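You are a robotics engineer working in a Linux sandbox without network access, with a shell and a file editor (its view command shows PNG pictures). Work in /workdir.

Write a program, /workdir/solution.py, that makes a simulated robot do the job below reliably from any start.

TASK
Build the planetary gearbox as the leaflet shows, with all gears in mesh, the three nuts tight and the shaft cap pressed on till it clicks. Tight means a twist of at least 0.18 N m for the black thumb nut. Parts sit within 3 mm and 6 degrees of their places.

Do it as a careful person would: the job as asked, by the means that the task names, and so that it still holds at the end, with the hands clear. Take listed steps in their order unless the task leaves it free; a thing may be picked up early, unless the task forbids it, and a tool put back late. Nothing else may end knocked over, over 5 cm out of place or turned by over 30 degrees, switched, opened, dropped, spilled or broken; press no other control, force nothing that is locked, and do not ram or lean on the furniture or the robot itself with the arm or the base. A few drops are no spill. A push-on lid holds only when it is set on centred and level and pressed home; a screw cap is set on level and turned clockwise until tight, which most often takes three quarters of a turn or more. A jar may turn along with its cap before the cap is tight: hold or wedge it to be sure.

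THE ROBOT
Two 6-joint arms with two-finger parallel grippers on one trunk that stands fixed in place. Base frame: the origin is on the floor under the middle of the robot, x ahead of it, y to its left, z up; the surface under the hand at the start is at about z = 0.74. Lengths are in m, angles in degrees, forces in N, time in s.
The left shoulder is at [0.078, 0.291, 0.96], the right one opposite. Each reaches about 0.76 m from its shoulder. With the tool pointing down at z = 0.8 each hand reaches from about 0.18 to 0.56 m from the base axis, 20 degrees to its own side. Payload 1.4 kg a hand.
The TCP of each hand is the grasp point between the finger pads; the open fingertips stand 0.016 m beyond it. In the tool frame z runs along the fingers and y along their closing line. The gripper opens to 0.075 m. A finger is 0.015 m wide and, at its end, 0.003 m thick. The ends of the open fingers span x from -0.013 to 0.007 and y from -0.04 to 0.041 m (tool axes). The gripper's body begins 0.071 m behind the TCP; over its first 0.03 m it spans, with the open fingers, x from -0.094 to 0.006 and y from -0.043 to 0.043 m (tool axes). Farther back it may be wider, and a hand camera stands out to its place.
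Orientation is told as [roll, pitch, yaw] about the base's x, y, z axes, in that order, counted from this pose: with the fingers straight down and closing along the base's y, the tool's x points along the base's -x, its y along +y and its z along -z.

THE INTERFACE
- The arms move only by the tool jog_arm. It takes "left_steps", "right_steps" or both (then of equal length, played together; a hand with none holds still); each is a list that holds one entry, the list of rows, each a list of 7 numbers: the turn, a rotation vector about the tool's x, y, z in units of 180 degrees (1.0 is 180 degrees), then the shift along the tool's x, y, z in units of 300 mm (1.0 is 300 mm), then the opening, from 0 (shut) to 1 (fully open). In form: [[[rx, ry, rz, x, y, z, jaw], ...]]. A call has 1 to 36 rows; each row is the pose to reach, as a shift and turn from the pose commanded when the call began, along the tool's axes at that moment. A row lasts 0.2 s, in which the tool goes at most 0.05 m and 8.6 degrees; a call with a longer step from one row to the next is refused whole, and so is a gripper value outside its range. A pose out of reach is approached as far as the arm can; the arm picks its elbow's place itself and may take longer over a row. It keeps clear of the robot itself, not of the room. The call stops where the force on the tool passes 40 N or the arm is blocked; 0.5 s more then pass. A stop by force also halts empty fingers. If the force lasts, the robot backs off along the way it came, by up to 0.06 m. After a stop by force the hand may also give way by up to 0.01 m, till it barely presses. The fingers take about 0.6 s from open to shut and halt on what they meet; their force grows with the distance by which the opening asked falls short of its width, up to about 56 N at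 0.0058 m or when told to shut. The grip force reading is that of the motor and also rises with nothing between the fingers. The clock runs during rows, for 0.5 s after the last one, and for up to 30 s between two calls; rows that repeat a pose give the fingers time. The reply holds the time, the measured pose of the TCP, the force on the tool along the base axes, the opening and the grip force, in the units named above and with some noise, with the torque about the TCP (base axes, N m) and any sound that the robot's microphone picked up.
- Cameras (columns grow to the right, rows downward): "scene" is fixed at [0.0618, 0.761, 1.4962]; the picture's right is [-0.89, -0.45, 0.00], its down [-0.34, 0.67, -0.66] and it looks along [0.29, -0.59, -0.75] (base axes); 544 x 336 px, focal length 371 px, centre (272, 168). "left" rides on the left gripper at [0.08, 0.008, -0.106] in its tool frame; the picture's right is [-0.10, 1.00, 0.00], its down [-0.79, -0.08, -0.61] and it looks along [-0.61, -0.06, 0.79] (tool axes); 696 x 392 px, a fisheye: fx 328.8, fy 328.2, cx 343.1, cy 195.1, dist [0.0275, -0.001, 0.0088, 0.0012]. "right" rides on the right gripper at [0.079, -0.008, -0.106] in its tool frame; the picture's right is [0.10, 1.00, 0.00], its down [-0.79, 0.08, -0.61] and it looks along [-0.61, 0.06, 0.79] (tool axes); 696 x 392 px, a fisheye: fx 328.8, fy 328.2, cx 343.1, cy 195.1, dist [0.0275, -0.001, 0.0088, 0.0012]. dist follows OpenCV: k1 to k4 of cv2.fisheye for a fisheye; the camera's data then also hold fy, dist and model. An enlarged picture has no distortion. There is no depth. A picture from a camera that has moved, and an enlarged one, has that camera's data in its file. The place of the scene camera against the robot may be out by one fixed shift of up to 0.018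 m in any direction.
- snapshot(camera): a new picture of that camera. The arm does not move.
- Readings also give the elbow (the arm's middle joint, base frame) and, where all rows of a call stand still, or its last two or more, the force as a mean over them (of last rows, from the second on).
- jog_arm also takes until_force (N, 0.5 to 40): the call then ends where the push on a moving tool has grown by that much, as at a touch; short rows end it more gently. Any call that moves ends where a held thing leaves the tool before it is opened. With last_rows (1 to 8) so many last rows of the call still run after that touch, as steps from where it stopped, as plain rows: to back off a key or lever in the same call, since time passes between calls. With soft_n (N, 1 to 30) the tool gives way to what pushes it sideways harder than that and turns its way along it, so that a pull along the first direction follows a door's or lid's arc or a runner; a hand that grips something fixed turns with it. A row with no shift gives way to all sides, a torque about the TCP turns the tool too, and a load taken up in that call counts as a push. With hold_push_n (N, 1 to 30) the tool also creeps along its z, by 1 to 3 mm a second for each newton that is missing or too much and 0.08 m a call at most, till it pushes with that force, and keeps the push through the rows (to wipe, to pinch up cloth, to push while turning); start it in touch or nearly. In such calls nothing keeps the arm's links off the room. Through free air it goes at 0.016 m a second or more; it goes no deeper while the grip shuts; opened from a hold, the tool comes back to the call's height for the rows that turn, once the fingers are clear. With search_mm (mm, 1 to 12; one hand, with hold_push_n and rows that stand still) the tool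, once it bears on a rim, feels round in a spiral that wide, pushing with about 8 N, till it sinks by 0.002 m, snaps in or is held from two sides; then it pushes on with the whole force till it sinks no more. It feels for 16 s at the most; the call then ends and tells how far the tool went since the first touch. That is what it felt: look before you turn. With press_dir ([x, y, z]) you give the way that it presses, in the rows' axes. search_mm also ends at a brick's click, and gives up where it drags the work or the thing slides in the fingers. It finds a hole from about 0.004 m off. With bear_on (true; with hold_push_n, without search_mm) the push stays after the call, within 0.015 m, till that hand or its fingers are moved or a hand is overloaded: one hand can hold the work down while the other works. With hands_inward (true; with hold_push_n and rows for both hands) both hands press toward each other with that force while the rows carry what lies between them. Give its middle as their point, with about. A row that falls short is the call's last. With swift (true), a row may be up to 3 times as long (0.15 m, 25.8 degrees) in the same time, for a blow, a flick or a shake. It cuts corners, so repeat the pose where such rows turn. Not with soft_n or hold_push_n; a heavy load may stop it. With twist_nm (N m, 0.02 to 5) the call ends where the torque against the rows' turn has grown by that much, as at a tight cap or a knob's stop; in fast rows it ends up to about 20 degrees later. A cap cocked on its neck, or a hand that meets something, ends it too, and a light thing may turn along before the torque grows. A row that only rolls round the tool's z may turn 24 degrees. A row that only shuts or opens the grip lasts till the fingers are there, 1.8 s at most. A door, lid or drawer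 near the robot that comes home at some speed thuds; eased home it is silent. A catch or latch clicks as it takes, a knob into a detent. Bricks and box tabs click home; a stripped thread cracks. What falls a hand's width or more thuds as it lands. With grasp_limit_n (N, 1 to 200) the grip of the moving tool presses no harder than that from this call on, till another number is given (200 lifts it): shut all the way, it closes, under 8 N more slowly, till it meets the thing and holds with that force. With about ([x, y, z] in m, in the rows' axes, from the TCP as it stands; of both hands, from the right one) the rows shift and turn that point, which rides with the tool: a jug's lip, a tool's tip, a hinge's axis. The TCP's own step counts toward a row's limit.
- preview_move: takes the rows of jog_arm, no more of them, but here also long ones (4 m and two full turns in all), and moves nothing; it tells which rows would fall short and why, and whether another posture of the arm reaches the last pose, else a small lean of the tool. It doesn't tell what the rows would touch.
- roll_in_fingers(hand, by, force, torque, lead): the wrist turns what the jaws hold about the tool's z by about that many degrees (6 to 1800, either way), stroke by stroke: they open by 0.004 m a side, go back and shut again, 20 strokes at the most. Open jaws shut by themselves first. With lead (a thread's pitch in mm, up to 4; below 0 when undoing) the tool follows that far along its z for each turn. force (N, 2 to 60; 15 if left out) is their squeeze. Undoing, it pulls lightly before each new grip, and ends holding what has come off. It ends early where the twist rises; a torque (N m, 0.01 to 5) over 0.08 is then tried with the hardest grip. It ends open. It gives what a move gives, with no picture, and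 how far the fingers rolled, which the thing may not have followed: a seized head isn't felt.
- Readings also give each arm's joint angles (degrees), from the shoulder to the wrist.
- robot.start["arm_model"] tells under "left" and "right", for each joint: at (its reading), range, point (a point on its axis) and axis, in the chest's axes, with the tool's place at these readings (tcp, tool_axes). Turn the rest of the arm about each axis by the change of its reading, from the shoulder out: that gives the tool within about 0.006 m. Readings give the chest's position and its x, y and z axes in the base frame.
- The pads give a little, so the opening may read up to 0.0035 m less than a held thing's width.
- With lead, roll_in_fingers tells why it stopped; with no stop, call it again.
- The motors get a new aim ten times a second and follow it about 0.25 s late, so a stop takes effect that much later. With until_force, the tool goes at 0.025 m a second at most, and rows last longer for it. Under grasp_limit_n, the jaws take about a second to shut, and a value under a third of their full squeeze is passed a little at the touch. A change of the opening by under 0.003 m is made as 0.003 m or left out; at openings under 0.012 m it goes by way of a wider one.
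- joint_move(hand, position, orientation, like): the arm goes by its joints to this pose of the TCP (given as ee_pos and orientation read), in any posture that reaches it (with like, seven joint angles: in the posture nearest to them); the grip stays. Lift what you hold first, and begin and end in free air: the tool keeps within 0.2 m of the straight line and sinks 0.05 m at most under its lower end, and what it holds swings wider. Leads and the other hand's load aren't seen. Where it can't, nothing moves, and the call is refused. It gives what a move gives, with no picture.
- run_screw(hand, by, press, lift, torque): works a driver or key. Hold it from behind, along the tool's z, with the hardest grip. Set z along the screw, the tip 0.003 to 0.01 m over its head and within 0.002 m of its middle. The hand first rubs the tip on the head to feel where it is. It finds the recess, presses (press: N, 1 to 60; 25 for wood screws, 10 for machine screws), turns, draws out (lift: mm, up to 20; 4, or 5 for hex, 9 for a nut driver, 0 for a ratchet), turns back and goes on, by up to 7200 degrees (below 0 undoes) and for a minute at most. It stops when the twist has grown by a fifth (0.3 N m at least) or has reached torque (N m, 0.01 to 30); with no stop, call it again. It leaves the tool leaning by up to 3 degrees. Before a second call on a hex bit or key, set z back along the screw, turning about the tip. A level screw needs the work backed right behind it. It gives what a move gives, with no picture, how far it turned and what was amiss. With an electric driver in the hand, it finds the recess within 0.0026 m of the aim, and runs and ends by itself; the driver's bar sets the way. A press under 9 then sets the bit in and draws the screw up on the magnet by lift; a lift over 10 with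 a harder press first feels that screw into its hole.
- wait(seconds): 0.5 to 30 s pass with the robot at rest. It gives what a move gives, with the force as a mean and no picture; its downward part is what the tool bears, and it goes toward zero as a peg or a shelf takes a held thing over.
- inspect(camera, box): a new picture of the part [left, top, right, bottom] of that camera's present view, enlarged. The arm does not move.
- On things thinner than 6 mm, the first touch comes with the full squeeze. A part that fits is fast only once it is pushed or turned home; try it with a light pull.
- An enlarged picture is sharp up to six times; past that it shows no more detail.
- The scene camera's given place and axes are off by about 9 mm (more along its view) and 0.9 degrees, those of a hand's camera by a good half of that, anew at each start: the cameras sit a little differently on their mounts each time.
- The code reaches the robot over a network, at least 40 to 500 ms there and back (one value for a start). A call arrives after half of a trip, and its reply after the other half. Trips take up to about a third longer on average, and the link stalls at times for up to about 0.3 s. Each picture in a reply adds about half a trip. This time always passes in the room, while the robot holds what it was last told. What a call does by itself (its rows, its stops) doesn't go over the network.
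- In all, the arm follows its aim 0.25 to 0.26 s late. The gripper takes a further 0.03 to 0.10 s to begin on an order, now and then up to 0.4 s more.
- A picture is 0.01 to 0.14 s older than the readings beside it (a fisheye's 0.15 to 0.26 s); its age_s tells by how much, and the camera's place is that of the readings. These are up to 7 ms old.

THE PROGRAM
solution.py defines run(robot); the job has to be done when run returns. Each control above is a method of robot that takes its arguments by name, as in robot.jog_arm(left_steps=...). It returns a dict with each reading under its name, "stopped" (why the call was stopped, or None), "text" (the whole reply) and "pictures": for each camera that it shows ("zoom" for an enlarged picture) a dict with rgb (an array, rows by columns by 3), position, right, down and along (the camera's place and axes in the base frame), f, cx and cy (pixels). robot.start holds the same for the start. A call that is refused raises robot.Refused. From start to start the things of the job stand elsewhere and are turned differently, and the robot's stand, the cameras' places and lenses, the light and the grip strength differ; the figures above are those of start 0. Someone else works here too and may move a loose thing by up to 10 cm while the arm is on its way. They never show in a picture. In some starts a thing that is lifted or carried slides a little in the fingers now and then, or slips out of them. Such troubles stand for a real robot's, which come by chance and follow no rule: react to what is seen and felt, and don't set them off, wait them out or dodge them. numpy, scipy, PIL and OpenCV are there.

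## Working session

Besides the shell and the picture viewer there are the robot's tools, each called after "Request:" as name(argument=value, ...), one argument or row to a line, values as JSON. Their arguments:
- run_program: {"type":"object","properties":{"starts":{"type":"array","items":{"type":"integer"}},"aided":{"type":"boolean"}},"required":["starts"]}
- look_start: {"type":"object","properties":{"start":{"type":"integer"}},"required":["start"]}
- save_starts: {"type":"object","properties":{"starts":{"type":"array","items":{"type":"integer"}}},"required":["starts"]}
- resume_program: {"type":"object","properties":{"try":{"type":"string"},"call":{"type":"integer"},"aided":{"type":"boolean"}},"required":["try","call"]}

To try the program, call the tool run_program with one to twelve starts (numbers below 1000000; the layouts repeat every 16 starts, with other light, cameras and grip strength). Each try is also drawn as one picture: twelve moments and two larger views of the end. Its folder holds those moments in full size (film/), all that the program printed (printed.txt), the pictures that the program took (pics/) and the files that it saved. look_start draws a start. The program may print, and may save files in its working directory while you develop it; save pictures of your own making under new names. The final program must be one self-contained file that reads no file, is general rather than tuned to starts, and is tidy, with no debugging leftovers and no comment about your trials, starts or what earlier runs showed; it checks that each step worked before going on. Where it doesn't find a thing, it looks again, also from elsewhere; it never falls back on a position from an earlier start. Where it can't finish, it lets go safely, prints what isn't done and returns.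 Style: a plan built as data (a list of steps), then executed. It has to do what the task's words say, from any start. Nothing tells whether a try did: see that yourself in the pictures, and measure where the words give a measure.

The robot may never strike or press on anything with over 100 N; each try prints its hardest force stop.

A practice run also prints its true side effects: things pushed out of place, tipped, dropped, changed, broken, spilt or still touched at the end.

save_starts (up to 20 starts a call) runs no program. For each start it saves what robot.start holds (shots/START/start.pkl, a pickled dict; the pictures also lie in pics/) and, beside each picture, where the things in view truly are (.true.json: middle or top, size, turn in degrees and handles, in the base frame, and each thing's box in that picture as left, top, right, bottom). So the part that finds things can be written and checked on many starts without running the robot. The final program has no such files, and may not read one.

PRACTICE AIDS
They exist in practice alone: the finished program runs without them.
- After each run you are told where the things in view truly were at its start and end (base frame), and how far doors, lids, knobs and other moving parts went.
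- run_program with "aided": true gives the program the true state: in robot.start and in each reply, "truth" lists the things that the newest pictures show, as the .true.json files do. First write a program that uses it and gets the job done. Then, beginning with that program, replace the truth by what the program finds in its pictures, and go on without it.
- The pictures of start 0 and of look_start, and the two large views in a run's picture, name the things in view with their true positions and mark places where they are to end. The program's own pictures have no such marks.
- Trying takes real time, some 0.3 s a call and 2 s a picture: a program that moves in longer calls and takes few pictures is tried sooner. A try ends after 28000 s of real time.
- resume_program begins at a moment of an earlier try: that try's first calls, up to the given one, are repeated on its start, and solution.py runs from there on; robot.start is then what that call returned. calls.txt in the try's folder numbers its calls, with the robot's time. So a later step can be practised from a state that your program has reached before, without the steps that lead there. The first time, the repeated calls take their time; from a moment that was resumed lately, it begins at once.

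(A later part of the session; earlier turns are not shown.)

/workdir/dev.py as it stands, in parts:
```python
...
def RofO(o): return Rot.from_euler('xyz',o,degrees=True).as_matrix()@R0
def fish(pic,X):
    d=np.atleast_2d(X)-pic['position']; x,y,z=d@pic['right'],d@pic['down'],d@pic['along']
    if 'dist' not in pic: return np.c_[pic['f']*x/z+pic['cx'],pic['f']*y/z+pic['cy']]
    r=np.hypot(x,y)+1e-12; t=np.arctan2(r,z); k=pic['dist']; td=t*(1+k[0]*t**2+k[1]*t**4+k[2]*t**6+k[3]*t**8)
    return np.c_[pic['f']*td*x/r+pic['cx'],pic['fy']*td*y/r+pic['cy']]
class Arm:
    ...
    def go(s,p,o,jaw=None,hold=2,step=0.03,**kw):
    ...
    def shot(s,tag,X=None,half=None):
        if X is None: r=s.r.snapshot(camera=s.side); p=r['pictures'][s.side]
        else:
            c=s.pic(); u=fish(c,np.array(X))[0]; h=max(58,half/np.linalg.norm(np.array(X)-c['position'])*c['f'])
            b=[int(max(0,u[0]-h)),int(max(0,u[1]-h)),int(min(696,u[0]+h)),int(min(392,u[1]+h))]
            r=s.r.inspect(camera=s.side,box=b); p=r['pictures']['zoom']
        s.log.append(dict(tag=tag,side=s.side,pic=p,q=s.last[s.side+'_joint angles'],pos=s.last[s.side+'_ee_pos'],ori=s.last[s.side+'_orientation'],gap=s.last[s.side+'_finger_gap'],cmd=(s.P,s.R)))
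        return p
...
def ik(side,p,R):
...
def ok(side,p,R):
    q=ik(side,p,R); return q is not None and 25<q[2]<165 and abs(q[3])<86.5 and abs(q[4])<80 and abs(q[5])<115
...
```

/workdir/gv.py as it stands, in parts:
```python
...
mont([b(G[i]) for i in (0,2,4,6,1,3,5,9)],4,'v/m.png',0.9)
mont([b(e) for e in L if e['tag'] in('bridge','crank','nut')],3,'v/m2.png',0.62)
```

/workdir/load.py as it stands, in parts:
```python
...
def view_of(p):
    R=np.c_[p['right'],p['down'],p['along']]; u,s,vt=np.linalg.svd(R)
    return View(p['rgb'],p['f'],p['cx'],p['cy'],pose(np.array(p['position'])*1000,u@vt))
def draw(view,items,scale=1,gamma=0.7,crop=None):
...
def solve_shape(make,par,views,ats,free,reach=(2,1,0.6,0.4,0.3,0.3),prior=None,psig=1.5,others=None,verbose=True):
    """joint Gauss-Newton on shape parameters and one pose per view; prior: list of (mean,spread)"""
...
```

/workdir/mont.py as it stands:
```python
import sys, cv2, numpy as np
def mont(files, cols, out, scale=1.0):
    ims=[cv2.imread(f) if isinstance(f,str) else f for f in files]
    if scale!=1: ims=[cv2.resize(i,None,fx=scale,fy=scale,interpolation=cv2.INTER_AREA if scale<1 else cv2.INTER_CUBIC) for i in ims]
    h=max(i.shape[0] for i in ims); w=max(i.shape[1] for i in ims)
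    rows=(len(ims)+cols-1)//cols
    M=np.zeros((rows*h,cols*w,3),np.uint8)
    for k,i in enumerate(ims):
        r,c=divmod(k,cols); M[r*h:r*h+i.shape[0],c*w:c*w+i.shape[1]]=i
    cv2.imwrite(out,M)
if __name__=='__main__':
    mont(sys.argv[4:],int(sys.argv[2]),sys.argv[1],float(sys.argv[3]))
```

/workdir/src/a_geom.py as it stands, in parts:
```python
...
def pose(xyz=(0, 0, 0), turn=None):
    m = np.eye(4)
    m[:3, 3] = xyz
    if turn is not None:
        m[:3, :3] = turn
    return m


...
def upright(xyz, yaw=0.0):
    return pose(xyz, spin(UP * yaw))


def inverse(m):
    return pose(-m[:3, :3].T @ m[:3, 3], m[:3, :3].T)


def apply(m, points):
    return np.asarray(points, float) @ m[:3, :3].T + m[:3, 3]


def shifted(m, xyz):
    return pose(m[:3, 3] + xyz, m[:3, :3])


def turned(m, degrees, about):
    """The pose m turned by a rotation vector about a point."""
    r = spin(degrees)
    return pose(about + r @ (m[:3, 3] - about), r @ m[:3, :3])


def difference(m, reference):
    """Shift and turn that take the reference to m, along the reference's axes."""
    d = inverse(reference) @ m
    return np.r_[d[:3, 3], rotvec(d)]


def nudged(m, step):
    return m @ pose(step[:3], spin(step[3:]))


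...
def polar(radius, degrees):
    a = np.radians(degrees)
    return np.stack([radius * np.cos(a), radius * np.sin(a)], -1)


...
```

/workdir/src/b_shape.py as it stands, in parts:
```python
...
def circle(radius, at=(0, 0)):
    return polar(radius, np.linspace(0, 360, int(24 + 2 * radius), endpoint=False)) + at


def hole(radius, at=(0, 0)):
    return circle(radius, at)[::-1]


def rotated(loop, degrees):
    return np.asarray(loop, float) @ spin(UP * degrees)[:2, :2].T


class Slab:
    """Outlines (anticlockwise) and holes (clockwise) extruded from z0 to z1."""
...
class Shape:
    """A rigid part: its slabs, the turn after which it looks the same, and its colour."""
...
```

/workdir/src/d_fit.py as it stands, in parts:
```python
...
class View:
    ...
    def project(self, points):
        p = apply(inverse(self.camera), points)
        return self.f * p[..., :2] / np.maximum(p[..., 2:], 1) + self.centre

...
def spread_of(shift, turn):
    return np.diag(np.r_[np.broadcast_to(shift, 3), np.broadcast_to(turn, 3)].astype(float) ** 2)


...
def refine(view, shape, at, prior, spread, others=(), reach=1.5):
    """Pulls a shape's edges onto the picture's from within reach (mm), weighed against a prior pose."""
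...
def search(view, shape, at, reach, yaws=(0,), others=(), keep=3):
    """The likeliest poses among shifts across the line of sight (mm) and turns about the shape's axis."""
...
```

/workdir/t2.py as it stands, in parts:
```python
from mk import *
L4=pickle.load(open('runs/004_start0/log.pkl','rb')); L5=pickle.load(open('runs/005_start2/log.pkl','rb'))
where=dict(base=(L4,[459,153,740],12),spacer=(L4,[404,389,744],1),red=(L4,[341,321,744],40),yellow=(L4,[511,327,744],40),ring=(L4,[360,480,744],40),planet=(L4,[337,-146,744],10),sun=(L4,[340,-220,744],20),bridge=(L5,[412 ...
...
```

View /workdir/v/m.png

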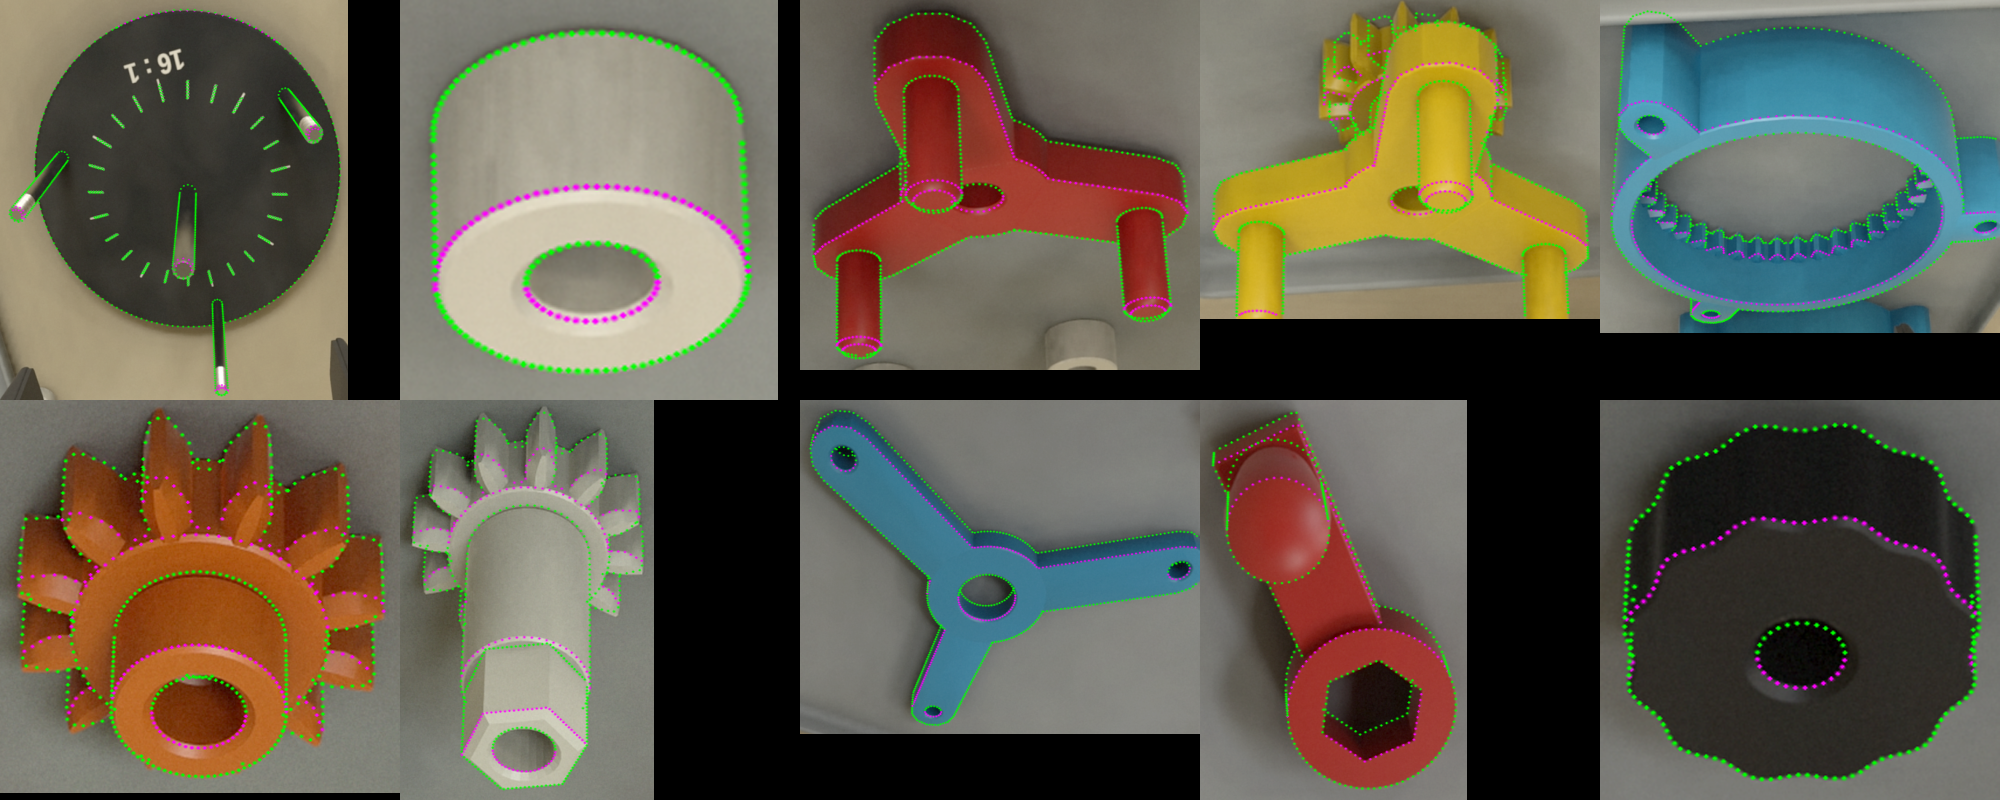

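```bash
cd /workdir && cat > src/c_parts.py <<'E'
# ------------------------------------------------------------------ the kit (mm; z = 0 is a part's underside)

THIRDS = (0, 120, 240)
POST_CIRCLE, PIN_CIRCLE = 62.0, 30.0
PLATE_TOP, POST_TOP, SHAFT_TOP = 14.0, 100.0, 110.0


def spoke(start, end, half_width, degrees):
    tip = polar(half_width, np.linspace(-90, 90, 7)) + [end, 0]
    return rotated([(start, -half_width), *tip, (start, half_width)], degrees)


def wedge(r0, w0, r1, w1, degrees=0):
    return rotated([(r0, -w0), (r1, -w1), (r1, w1), (r0, w0)], degrees)


def pin(radius, at, z0, z1, step, bevel=1.0):
    return [Slab([circle(radius, at)], z0, z1 - bevel, step), Slab([circle(radius - bevel, at)], z1 - bevel - 0.5, z1, step)]


def gear(phase):
    tooth = [(11.6, -1.88), (14.2, -2.08), (17.1, -0.77), (17.1, 0.77), (14.2, 2.08), (11.6, 1.88)]
    return [Slab([np.vstack([rotated(tooth, phase + a) for a in range(0, 360, 30)])], 1.3, 8.6),
            Slab([circle(11.9)], 0.4, 9.8)]


def carrier(z):
    slabs = [Slab([circle(13), hole(4.4)], z + 0.5, z + 7.8)]
    for a in THIRDS:
        slabs += [Slab([spoke(8, PIN_CIRCLE, 8.48, a)], z + 0.5, z + 7.8), *pin(4, polar(PIN_CIRCLE, a), z + 7.8, z + 26.1, 0.7)]
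    return slabs


def hexagon(radius, phase):
    return polar(radius, np.arange(0, 360, 60) + phase)


FLUTES = np.arange(0, 360, 5)
SHAPES = {
    "base": Shape([Slab([circle(74.9)], 2.9, 12.9, 2.0, tone=-1),
                   Slab([wedge(42, 0.35, 49, 0.35, a) for a in range(0, 360, 15)], PLATE_TOP, PLATE_TOP + 0.01, 1.5, tone=1),
                   *pin(4, (0, 0), PLATE_TOP, SHAFT_TOP, 2.0),
                   *(s for a in THIRDS for s in pin(2.75, polar(POST_CIRCLE, a), PLATE_TOP, POST_TOP, 2.0, 0.8))], 120),
    "spacer": Shape([Slab([circle(8), hole(3.38)], 0.4, 9.55, 0.5)], 0, "white"),
    "red carrier": Shape(carrier(2), 120, "red"),
    "yellow carrier": Shape([*carrier(20), *gear(15), Slab([circle(8)], 9.8, 21)], 120, "yellow"),
    "ring": Shape([Slab([circle(53.95), hole(47.9)], 0.5, 27.45, 2.0),
                   *(Slab([spoke(52, POST_CIRCLE, 8, a), hole(3.3, polar(POST_CIRCLE, a))], 0.5, 27.45) for a in THIRDS),
                   Slab([wedge(43.2, 0.83, 48.1, 3.78, a) for a in range(5, 360, 10)], 1.4, 8.4, 1.5)], 120, "blue"),
    "planet": Shape([*gear(0), Slab([circle(8), hole(4.3)], 9.8, 18.7, 0.6)], 30, "orange"),
    "sun": Shape([*gear(15), Slab([circle(9)], 9.8, 34.7), Slab([hexagon(8.63, 0), hole(4.3)], 34.7, 46, 0.6)], 60, "white"),
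    "bridge": Shape([Slab([circle(19.95), hole(9.55)], 0.5, 7.8),
                     *(Slab([spoke(14, POST_CIRCLE, 8.97, a), hole(3.36, polar(POST_CIRCLE, a))], 0.5, 7.8, 1.2)
                       for a in THIRDS)], 120, "blue"),
    "nut": Shape([Slab([polar(12.5 + 0.43 * np.cos(np.radians(12 * FLUTES)), FLUTES), hole(3.15)], 0.5, 9.7, 0.7, tone=-1)],
                 30, "black"),
    "crank": Shape([Slab([circle(14), hexagon(8.94, 30)[::-1]], 0, 10.9), Slab([wedge(11, 6.9, 45, 6.9)], 0.2, 8.6),
                    Slab([circle(7, (38, 0))], 8.6, 30)], 360, "red"),
    "cap": Shape([Slab([circle(9)], 0.3, 13.5, 0.5)], 0, "white"),
}
E
cat > solution.py <<'E'
import sys; sys.path.insert(0,'/workdir')
from dev import *
def run(robot):
    L=Arm(robot,'left'); R=Arm(robot,'right')
    T={t['name']:t for t in robot.start['truth']}
    B=np.array(T['gearbox base']['centre'])-[0,0,0.02]
    rng=np.random.default_rng(1)
    L.go(L.P,L.R,jaw=1,hold=1)
    for j in (1,0.5,0.2,0):
        L.go(L.P,L.R,jaw=j,hold=4); L.shot('fing',L.P+[0,0,-0.005],0.055 if j>0.4 else 0.03)
    L.jaw=1
    az=np.degrees(np.arctan2(B[1]-0.3,B[0]-0.06)); n=0
    while n<22:
        o=[rng.uniform(-12,12),rng.uniform(-30,10),az+rng.uniform(-85,85)]; d=rng.uniform(0.26,0.36); ang=rng.uniform(5,20)
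        Rt=RofO(o); a=np.radians(ang); p=B-Rt@L.cR@np.array([0,-np.sin(a),np.cos(a)])*d-Rt@L.cp+np.r_[rng.uniform(-0.06,0.06,2),0]
        if not ok('left',p,Rt) or p[2]<0.89 or p[0]>B[0]+0.03: continue
        L.go(p,Rt,hold=3); L.shot('base',B,0.095); n+=1
    p0=B+[-0.03,0,0.13]
    for dv in [(0,0,0),(2,0,0),(4,0,0),(2,0,0),(0,0,0),(-2,0,0),(0,0,0),(0,2,0),(0,4,0),(0,2,0),(0,0,0),(0,0,3),(0,0,0),(0,0,-3)]:
        L.go(p0+np.array(dv)/1000,[0,-10,az],hold=3); L.shot('fine',B,0.095)
    pickle.dump((L.log,T),open('log.pkl','wb'))
E
```

```text
(no output)
```

Request:
run_program(
  starts=[3,13,14],
  aided=true,
)

```text
start 3: the program ran to its end; ended at 108 s after 81 calls; force stops 0; side effects: none; picture: runs/006_start3/film.png
truly, at the start (base frame, m): gearbox base middle [0.381, 0.172, 0.795], turned -8.0 degrees; red planet carrier middle [0.299, 0.358, 0.758], turned -81.0 degrees; yellow planet carrier middle [0.469, 0.365, 0.767], turned -106.0 degrees; ring gear middle [0.318, 0.517, 0.758], turned -119.0 degrees; planet gear middle [0.287, -0.01, 0.753], turned -90.0 degrees; planet gear middle [0.287, -0.078, 0.753], turned -73.0 degrees; planet gear middle [0.287, -0.146, 0.753], turned -56.0 degrees; ring gear middle [0.467, 0.53, 0.758], turned -91.0 degrees; planet gear middle [0.355, -0.014, 0.753], turned -81.0 degrees; planet gear middle [0.355, -0.082, 0.753], turned -64.0 degrees; planet gear middle [0.355, -0.15, 0.753], turned -47.0 degrees; sun gear middle [0.29, -0.22, 0.767], turned -90.0 degrees; gearbox bridge middle [0.462, -0.185, 0.748], turned -82.0 degrees; crank handle middle [0.489, -0.03, 0.76], turned -68.0 degrees; white spacer middle [0.362, 0.427, 0.749], turned -91.0 degrees; white spacer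 middle [0.384, 0.379, 0.749], turned -91.0 degrees
truly, at the end (base frame, m): gearbox base middle [0.381, 0.172, 0.795], turned -8.0 degrees; red planet carrier middle [0.299, 0.358, 0.758], turned -81.0 degrees; yellow planet carrier middle [0.469, 0.365, 0.767], turned -106.0 degrees; ring gear middle [0.318, 0.517, 0.758], turned -119.0 degrees; planet gear middle [0.287, -0.01, 0.753], turned -90.0 degrees; planet gear middle [0.287, -0.078, 0.753], turned -73.0 degrees; planet gear middle [0.287, -0.146, 0.753], turned -56.0 degrees; ring gear middle [0.467, 0.53, 0.758], turned -91.0 degrees; planet gear middle [0.355, -0.014, 0.753], turned -81.0 degrees; planet gear middle [0.355, -0.082, 0.753], turned -64.0 degrees; planet gear middle [0.355, -0.15, 0.753], turned -47.0 degrees; sun gear middle [0.29, -0.22, 0.767], turned -90.0 degrees; gearbox bridge middle [0.462, -0.185, 0.748], turned -82.0 degrees; crank handle middle [0.489, -0.03, 0.76], turned -68.0 degrees; white spacer middle [0.362, 0.427, 0.749], turned -91.0 degrees; white spacer middle [0.384, 0.379, 0.749], turned -91.0 degrees
err [0.324 0.065 0.923] [-5.4  9.  50.6] None [40.3, 11.8, 0.0, 91.8, 73.4, 103.0, 95.3]
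err [0.247 0.244 0.912] [ 8.8 -6.   3.5] None [15.4, -28.7, 0.0, 141.7, 41.6, 86.7, -2.0]

start 13: the program ran to its end; ended at 116 s after 81 calls; force stops 0; side effects: none; picture: runs/006_start13/film.png
truly, at the start (base frame, m): gearbox base middle [0.441, 0.083, 0.795], turned 0.0 degrees; red planet carrier middle [0.338, 0.303, 0.758], turned -82.0 degrees; yellow planet carrier middle [0.509, 0.307, 0.767], turned -107.0 degrees; ring gear middle [0.36, 0.462, 0.758], turned -120.0 degrees; planet gear middle [0.337, -0.06, 0.753], turned -90.0 degrees; planet gear middle [0.337, -0.128, 0.753], turned -73.0 degrees; planet gear middle [0.337, -0.196, 0.753], turned -56.0 degrees; ring gear middle [0.509, 0.472, 0.758], turned -92.0 degrees; planet gear middle [0.405, -0.064, 0.753], turned -81.0 degrees; planet gear middle [0.405, -0.132, 0.753], turned -64.0 degrees; planet gear middle [0.405, -0.2, 0.753], turned -47.0 degrees; sun gear middle [0.34, -0.27, 0.767], turned -90.0 degrees; gearbox bridge middle [0.512, -0.235, 0.748], turned -82.0 degrees; crank handle middle [0.546, -0.098, 0.76], turned -35.0 degrees; white spacer middle [0.402, 0.371, 0.749], turned -92.0 degrees; white spacer middle [0.423, 0.322, 0.749], turned -92.0 degrees
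truly, at the end (base frame, m): gearbox base middle [0.441, 0.083, 0.795], turned 0.0 degrees; red planet carrier middle [0.338, 0.303, 0.758], turned -82.0 degrees; yellow planet carrier middle [0.509, 0.307, 0.767], turned -107.0 degrees; ring gear middle [0.36, 0.462, 0.758], turned -120.0 degrees; planet gear middle [0.337, -0.06, 0.753], turned -90.0 degrees; planet gear middle [0.337, -0.128, 0.753], turned -73.0 degrees; planet gear middle [0.337, -0.196, 0.753], turned -56.0 degrees; ring gear middle [0.509, 0.472, 0.758], turned -92.0 degrees; planet gear middle [0.405, -0.064, 0.753], turned -81.0 degrees; planet gear middle [0.405, -0.132, 0.753], turned -64.0 degrees; planet gear middle [0.405, -0.2, 0.753], turned -47.0 degrees; sun gear middle [0.34, -0.27, 0.767], turned -90.0 degrees; gearbox bridge middle [0.512, -0.235, 0.748], turned -82.0 degrees; crank handle middle [0.546, -0.098, 0.76], turned -35.0 degrees; white spacer middle [0.402, 0.371, 0.749], turned -92.0 degrees; white spacer middle [0.423, 0.322, 0.749], turned -92.0 degrees
err [ 0.378 -0.011  0.924] [-7.   8.2 48.9] None [43.4, 34.0, 0.0, 60.8, 81.0, 102.6, 89.5]

start 14: the program ran to its end; ended at 114 s after 81 calls; force stops 0; side effects: none; picture: runs/006_start14/film.png
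truly, at the start (base frame, m): gearbox base middle [0.396, 0.097, 0.795], turned -85.0 degrees; red planet carrier middle [0.281, 0.307, 0.758], turned -89.0 degrees; yellow planet carrier middle [0.451, 0.289, 0.767], turned -114.0 degrees; ring gear middle [0.323, 0.462, 0.758], turned -127.0 degrees; planet gear middle [0.279, -0.063, 0.753], turned -89.0 degrees; planet gear middle [0.28, -0.131, 0.753], turned -72.0 degrees; planet gear middle [0.282, -0.199, 0.753], turned -55.0 degrees; ring gear middle [0.472, 0.453, 0.758], turned -99.0 degrees; planet gear middle [0.347, -0.066, 0.753], turned -80.0 degrees; planet gear middle [0.349, -0.134, 0.753], turned -63.0 degrees; planet gear middle [0.35, -0.202, 0.753], turned -46.0 degrees; sun gear middle [0.287, -0.273, 0.767], turned -89.0 degrees; gearbox bridge middle [0.458, -0.234, 0.748], turned -81.0 degrees; crank handle middle [0.494, -0.078, 0.76], turned -93.0 degrees; white spacer middle [0.353, 0.366, 0.749], turned -99.0 degrees; white spacer middle [0.368, 0.315, 0.749], turned -99.0 degrees
truly, at the end (base frame, m): gearbox base middle [0.396, 0.097, 0.795], turned -85.0 degrees; red planet carrier middle [0.281, 0.307, 0.758], turned -89.0 degrees; yellow planet carrier middle [0.451, 0.289, 0.767], turned -114.0 degrees; ring gear middle [0.323, 0.462, 0.758], turned -127.0 degrees; planet gear middle [0.279, -0.063, 0.753], turned -89.0 degrees; planet gear middle [0.28, -0.131, 0.753], turned -72.0 degrees; planet gear middle [0.282, -0.199, 0.753], turned -55.0 degrees; ring gear middle [0.472, 0.453, 0.758], turned -99.0 degrees; planet gear middle [0.347, -0.066, 0.753], turned -80.0 degrees; planet gear middle [0.349, -0.134, 0.753], turned -63.0 degrees; planet gear middle [0.35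, -0.202, 0.753], turned -46.0 degrees; sun gear middle [0.287, -0.273, 0.767], turned -89.0 degrees; gearbox bridge middle [0.458, -0.234, 0.748], turned -81.0 degrees; crank handle middle [0.494, -0.078, 0.76], turned -93.0 degrees; white spacer middle [0.353, 0.366, 0.749], turned -99.0 degrees; white spacer middle [0.368, 0.315, 0.749], turned -99.0 degrees
err [0.332 0.005 0.924] [-2.3  1.6 13.1] None [48.8, 27.8, 0.0, 78.5, 71.3, 107.8, 80.9]
err [0.341 0.021 0.928] [-6.8 -9.8  5.7] None [46.2, 30.8, 0.0, 74.5, 73.9, 103.5, 73.8]
err [0.405 0.176 0.908] [ 1.3 -0.9  2.6] None [20.5, 29.7, 0.0, 82.0, 77.0, 76.8, -96.7]
err [0.392 0.264 0.892] [-0.3  3.2 -1.6] None [0.8, 19.8, 0.0, 101.4, 59.2, 66.7, -68.4]
```

```bash
cd /workdir && cat > t3.py <<'E'
from load import *
from dev import ik,RofO
import os
def fits(run):
    if os.path.exists(run+'/fits.pkl'): return pickle.load(open(run+'/fits.pkl','rb'))
    L,T=pickle.load(open(run+'/log.pkl','rb')); b=T['gearbox base']; B=upright([b['centre'][0]*1000,b['centre'][1]*1000,740],b['yaw']+90); S=SHAPES['base']; out=[]
    for e in L:
        if e['tag']=='fing': continue
        v=view_of(e['pic'])
        fs=[refine(v,S,c,c,spread_of(15,3),reach=r) for c in search(v,S,B,45,np.arange(-6,7,3)) for r in (2,4)]
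        f=max(fs,key=lambda f:f.score); f=refine(v,S,f.at,f.at,spread_of(15,3),reach=1)
        out.append(dict(tag=e['tag'],cam=v.camera,at=f.at,spread=f.spread,score=f.score,pos=e['pos'],ori=e['ori'],q=e['q']))
    pickle.dump((out,B),open(run+'/fits.pkl','wb')); return out,B
def axes(side,tool):
    q=np.radians(ik(side,tool[:3,3]/1000,tool[:3,:3])); A=np.array([60,300 if side=='left' else -300,960.2])
    u=np.array([np.cos(q[0]),np.sin(q[0]),0]); n=np.cross(UP,u); d=lambda a:np.sin(a)*u+np.cos(a)*UP
    S=A+20*u; E=S+264*d(q[1]); W=E+252.3*d(q[1]+q[2]-np.radians(13.75)); phi=q[1]+q[2]+q[3]; W2=W+73.9*d(phi)
    return np.degrees(q),[(A,UP),(S,n),(E,n),(W,n),(W2,np.cross(n,d(phi))),(W2,tool[:3,2])]
def moments(ax,tool):
    (A,_),(S,n),(E,_),(W,_),(W2,a5),_=ax; G=W2+70*tool[:3,2]
    M=[((S+E)/2,1.4),((E+W)/2,1.0),(W,0.5),((W+W2)/2,0.4),(G,0.9)]
    first=[0,0,1,3,4,4]
    return np.array([sum(np.cross((c-p)/1000,-9.81*m*UP)@a for c,m in M[first[j]:]) for j,(p,a) in enumerate(ax)])
from scipy.optimize import least_squares
def analyse(run,terms):
    F,B=fits(run); rows=[]; qp=None; sg=np.zeros(6)
    for f in F:
        tool=pose(np.array(f['pos'])*1000,RofO(f['ori'])); q,ax=axes('left',tool)
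        if qp is not None: sg=np.where(abs(q-qp)>0.15,np.sign(q-qp),sg)
        qp=q; f.update(ax=ax,qq=q,sg=sg.copy(),tau=moments(ax,tool))
    names=dict(base=(6,[10,10,10,2,2,2]),off=(6,[2]*6),mount=(6,[4,4,4,.5,.5,.5]),sag=(6,[.3,.3,.3,1,1,1]),back=(6,[.3]*6),gain=(6,[1]*6),sgn=(6,[.3]*6))
    def model(x,f):
        p={};i=0
        for t in terms: p[t]=x[i:i+6]; i+=6
        z=np.zeros(6); d=p.get('off',z)+p.get('sag',z)*f['tau']+p.get('back',z)*f['sg']+p.get('gain',z)*(f['qq']-[0,20,90,60,0,0])/60+p.get('sgn',z)*np.tanh(f['tau']/0.1)
        c=nudged(f['cam'],p['mount'])
        for (pt,a),dj in list(zip(f['ax'],d))[::-1]: c=turned(c,a*dj,pt)
        return shifted(turned(c,p['base'][3:],np.array([60,300,900.])),p['base'][:3])
    G=[f for f in F if f['score']>0.6]
    def res(x,raw=False):
        r=np.array([difference(model(x,f)@inverse(f['cam'])@f['at'],B) for f in G])
        if raw: return r
        return np.r_[(r/[.5,.5,.5,.15,.15,.15]).ravel(),x/np.concatenate([names[t][1] for t in terms])]
    s=least_squares(res,np.zeros(6*len(terms)),loss='soft_l1'); r=res(s.x,True)
    print(run[-7:],terms[3:],len(G),len(F),'rms',np.sqrt((r**2).mean(0)))
    return s.x,r,G
if __name__=='__main__':
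  for run in ['runs/006_start3','runs/006_start13','runs/006_start14']:
    for ex in ([],['sag'],['sag','back'],['sag','gain'],['sag','back','gain','sgn']):
        terms=['base','off','mount']+ex
        x,r,G=analyse(run,terms)
        if len(ex)==4 or ex==['sag']:
            for i,t in enumerate(terms): print('     ',t,x[6*i:6*i+6])
  print(np.array([np.r_[np.array(f['pos'])*1000,rr,f['score']] for f,rr in zip(G,r) if f['tag']=='fine']))
E
python3 t3.py
```

```text
_start3 [] 36 36 rms [0.69 0.55 0.34 0.15 0.1  0.12]
_start3 ['sag'] 36 36 rms [0.64 0.34 0.25 0.06 0.04 0.12]
      base [14.26 -0.1  -3.34  0.13 -0.82 -0.03]
      off [-0.03 -0.31  0.65  3.09 -1.05 -3.61]
      mount [-4.93  0.79 -8.83 -0.01  0.5   0.3 ]
      sag [-0.    0.05 -0.06  1.16  1.22  0.  ]
_start3 ['sag', 'back'] 36 36 rms [0.48 0.32 0.22 0.04 0.04 0.08]
_start3 ['sag', 'gain'] 36 36 rms [0.64 0.33 0.26 0.05 0.04 0.12]
_start3 ['sag', 'back', 'gain', 'sgn'] 36 36 rms [0.47 0.25 0.21 0.03 0.04 0.08]
      base [13.99  0.14 -2.62  0.17 -0.84 -0.01]
      off [-0.01  0.01  0.74  2.9  -1.02 -3.62]
      mount [-4.94  0.96 -8.97 -0.01  0.48  0.29]
      sag [-0.    0.03 -0.06  0.69  0.29 -0.  ]
      back [-0.09 -0.02  0.   -0.01  0.03 -0.01]
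      gain [ 0.21  0.09 -0.01  0.05  0.39  0.04]
      sgn [0.   0.   0.02 0.12 0.02 0.  ]
start13 [] 36 36 rms [0.76 0.7  0.29 0.12 0.1  0.1 ]
start13 ['sag'] 36 36 rms [0.69 0.51 0.25 0.07 0.04 0.1 ]
      base [ 8.72  1.11 -1.89 -0.12 -1.15 -0.34]
      off [-0.34 -0.01  0.11  0.99 -1.07  0.35]
      mount [ 1.84 -4.05  2.09 -0.21 -0.43 -0.39]
      sag [0.   0.07 0.05 0.88 1.5  0.  ]
start13 ['sag', 'back'] 36 36 rms [0.53 0.4  0.2  0.05 0.03 0.08]
start13 ['sag', 'gain'] 36 36 rms [0.68 0.49 0.25 0.06 0.03 0.1 ]
start13 ['sag', 'back', 'gain', 'sgn'] 36 36 rms [0.51 0.29 0.2  0.04 0.04 0.08]
      base [ 7.73  1.27 -2.56  0.05 -1.   -0.29]
      off [-0.29  0.55 -0.05  1.1  -1.01  0.39]
      mount [ 1.85 -3.54  1.21 -0.23 -0.48 -0.38]
      sag [-0.    0.01  0.03  0.3   0.36  0.  ]
      back [-0.1  -0.02  0.01 -0.01  0.04 -0.01]
      gain [ 0.06  0.13 -0.16 -0.2   0.55  0.02]
      sgn [ 0.    0.01 -0.    0.12 -0.03  0.  ]
start14 [] 36 36 rms [0.7  0.6  0.25 0.11 0.12 0.11]
start14 ['sag'] 36 36 rms [0.49 0.5  0.23 0.04 0.06 0.11]
      base [ 4.97 -0.32 -4.38 -0.08 -0.91  0.14]
      off [ 0.14 -0.25  0.39  1.35  0.24 -2.09]
      mount [-6.56 -1.31  8.76 -0.2   0.32  0.32]
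      sag [ 0.    0.07 -0.09  0.97  1.51  0.  ]
start14 ['sag', 'back'] 36 36 rms [0.43 0.39 0.23 0.04 0.06 0.09]
start14 ['sag', 'gain'] 36 36 rms [0.47 0.5  0.24 0.04 0.05 0.1 ]
start14 ['sag', 'back', 'gain', 'sgn'] 36 36 rms [0.38 0.36 0.22 0.04 0.04 0.09]
      base [ 4.1   0.12 -4.88 -0.02 -0.9   0.1 ]
      off [ 0.1   0.35 -0.06  1.31  0.28 -2.03]
      mount [-6.64 -0.68  7.75 -0.2   0.32  0.29]
      sag [-0.    0.03 -0.05  0.49  0.46  0.  ]
      back [-0.07 -0.01  0.01 -0.02  0.02 -0.01]
      gain [-0.21 -0.02 -0.14 -0.02  0.72  0.  ]
      sgn [ 0.    0.01 -0.    0.1  -0.04  0.  ]
[[365.3   96.6  906.2   -0.11  -0.14  -0.13  -0.     0.01  -0.04   0.84]
 [367.6   97.4  904.4   -0.24   0.03   0.56  -0.    -0.02  -0.09   0.84]
 [370.3   96.9  905.6    0.23   0.28   0.1   -0.02   0.     0.03   0.83]
 [368.4   97.3  904.3    0.09   0.32   0.    -0.02   0.04   0.02   0.84]
 [366.    96.4  904.1   -0.22  -0.24   0.15  -0.    -0.    -0.07   0.84]
 [363.8   97.4  905.2   -0.17  -0.08   0.11   0.01  -0.    -0.09   0.84]
 [365.9   96.9  905.4   -0.02  -0.    -0.16   0.04   0.03  -0.04   0.83]
 [366.4   98.9  904.2   -0.13   0.23  -0.17   0.03   0.02  -0.04   0.84]
 [366.3  100.8  905.2    0.37   0.19   0.09  -0.01   0.01   0.03   0.84]
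 [365.6  100.1  905.     0.14  -0.14  -0.13  -0.03  -0.01  -0.04   0.83]
 [366.5   96.1  905.4   -0.02  -0.47  -0.11  -0.03  -0.01  -0.07   0.83]
 [365.    97.3  906.8   -0.07  -0.1    0.13  -0.01  -0.01  -0.07   0.84]
 [365.9   97.8  906.1   -0.41  -0.06  -0.15   0.02   0.04  -0.07   0.84]
 [366.4   97.3  901.8   -0.17  -0.21   0.09  -0.01   0.05  -0.08   0.83]]
```

```bash
cd /workdir
cat > t4.py <<'E'
from load import *
from dev import RofO
L=[e for e in pickle.load(open('runs/005_start2/log.pkl','rb')) if e['tag']=='grip']
def rect(e,ax,c,us,zs,k=6):
    v=view_of(e['pic']); T=pose(np.array(e['pos'])*1000,RofO(e['ori']))
    U,Z=np.meshgrid(np.arange(*us,1/k),np.arange(*zs,1/k)); P=np.zeros(U.shape+(3,)); P[...,ax]=U; P[...,1-ax]=c; P[...,2]=Z
    im=cv2.remap((255*(v.rgb[...,::-1]/255)**0.55).astype(np.uint8),v.project(apply(T,P)).astype(np.float32),None,cv2.INTER_CUBIC)
    for u in range(us[0],us[1],10): cv2.line(im,((u-us[0])*k,0),((u-us[0])*k,9999),(0,0,255) if u==0 else (0,200,0),1); cv2.putText(im,str(u),((u-us[0])*k+2,12),0,0.4,(0,0,0))
    for z in range(zs[0],zs[1],10): cv2.line(im,(0,(z-zs[0])*k),(9999,(z-zs[0])*k),(0,0,255) if z==0 else (0,200,0),1); cv2.putText(im,str(z),(2,(z-zs[0])*k-2),0,0.4,(0,0,0))
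    return im
a=[rect(L[1],0,38,(-100,30),(-80,30)),rect(L[5],1,5,(-40,40),(-80,30))]
cv2.imwrite('v/m.png',np.hstack(a))
ims=[]
for r in (3,13):
    for e in [e for e in pickle.load(open(f'runs/006_start{r}/log.pkl','rb'))[0] if e['tag']=='fing'][::3]:
        ims.append((255*(e['pic']['rgb'][...,::-1]/255)**0.55).astype(np.uint8))
mont(ims,4,'v/m2.png',0.65)
E
python3 t4.py
```

```text
(no output)
```

View /workdir/v/m.png

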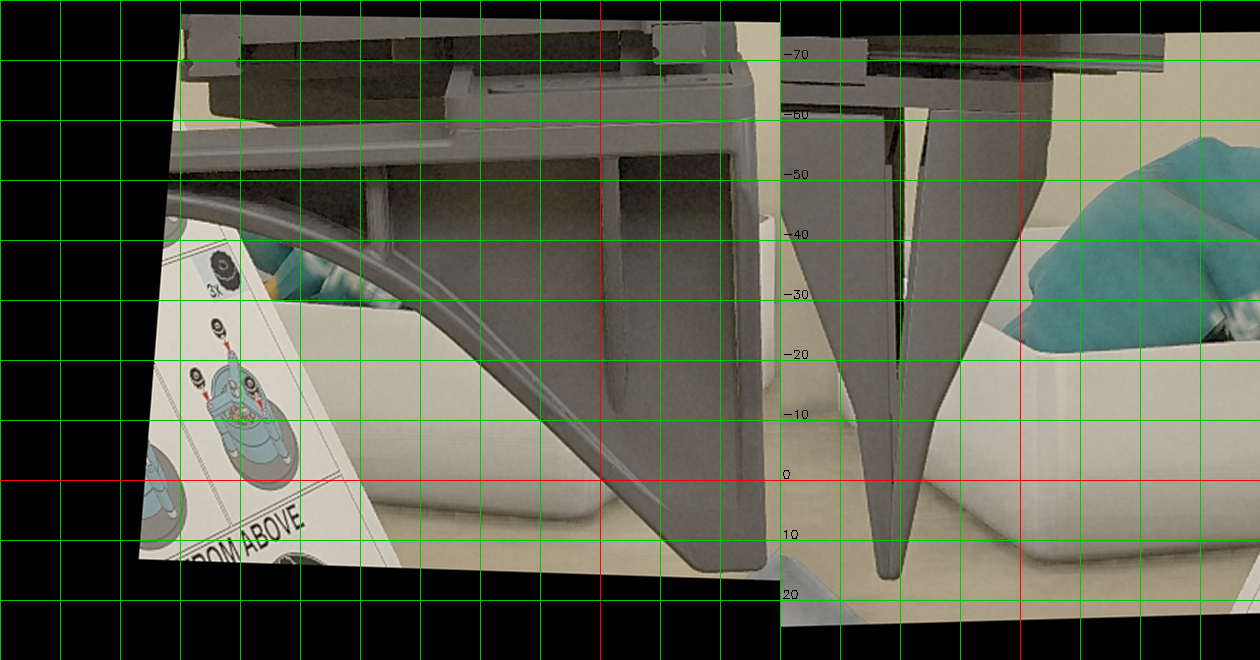

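View /workdir/v/m2.png

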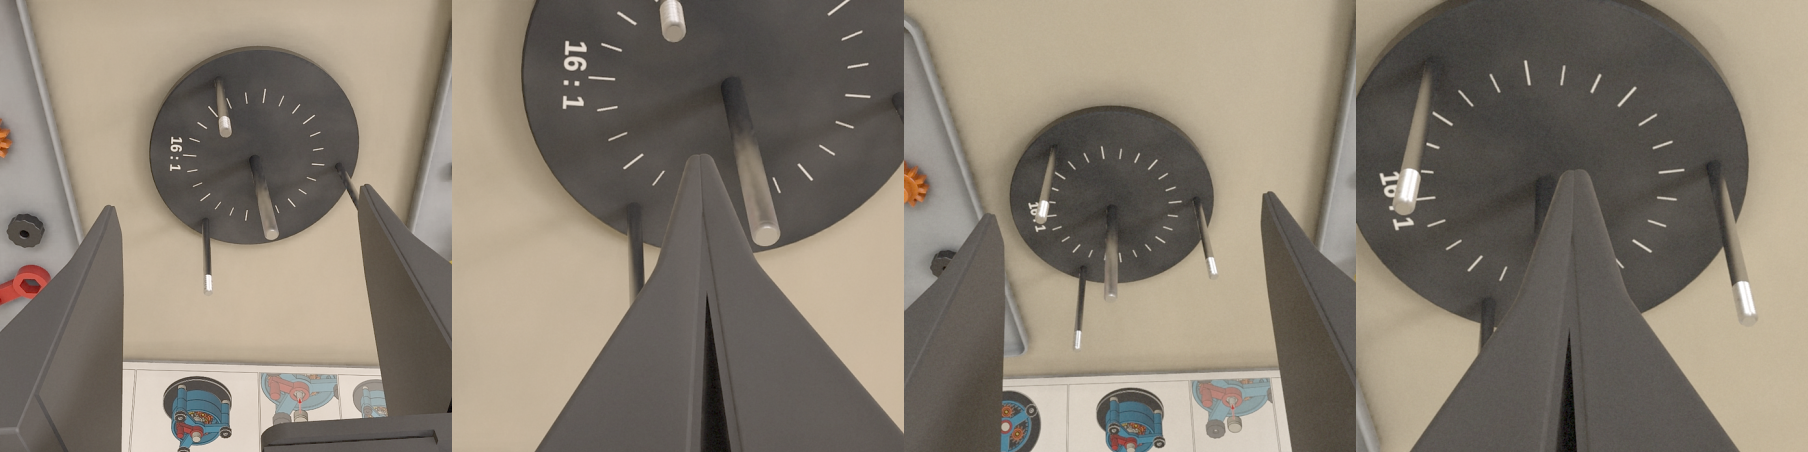

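```bash
cd /workdir; for r in 3 13 14; do stat -c '%y %n' runs/006_start$r/solution.py runs/006_start$r/log.pkl; done
python3 - <<'E'
import sys; sys.path.insert(0,'/workdir')
from load import *
# top-down maps from the start pictures
ims=[]
from dev import fish
for s in (4,6,7,9,10,12):
    d=pickle.load(open(f'/workdir/shots/{s}/start.pkl','rb')); row=[]
    for c in ('left','right'):
        p=d['pictures'][c]; X,Y=np.meshgrid(np.arange(0.85,0.15,-0.0022),np.arange(0.7,-0.55,-0.0022),indexing='ij')
        P=np.c_[X.ravel(),Y.ravel(),np.full(X.size,0.745)]; u=fish(p,P).reshape(X.shape+(2,)).astype(np.float32)
        ims.append(cv2.remap((255*(p['rgb'][...,::-1]/255)**0.8).astype(np.uint8),u,None,cv2.INTER_LINEAR))
mont(ims,4,'/workdir/v/m.png',0.85)
E
```

```text
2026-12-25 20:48:53.375939875 +0000 runs/006_start3/solution.py
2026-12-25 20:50:18.497389725 +0000 runs/006_start3/log.pkl
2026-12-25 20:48:53.440259871 +0000 runs/006_start13/solution.py
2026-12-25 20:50:24.205389966 +0000 runs/006_start13/log.pkl
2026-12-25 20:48:53.525479112 +0000 runs/006_start14/solution.py
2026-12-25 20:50:24.657389985 +0000 runs/006_start14/log.pkl
```

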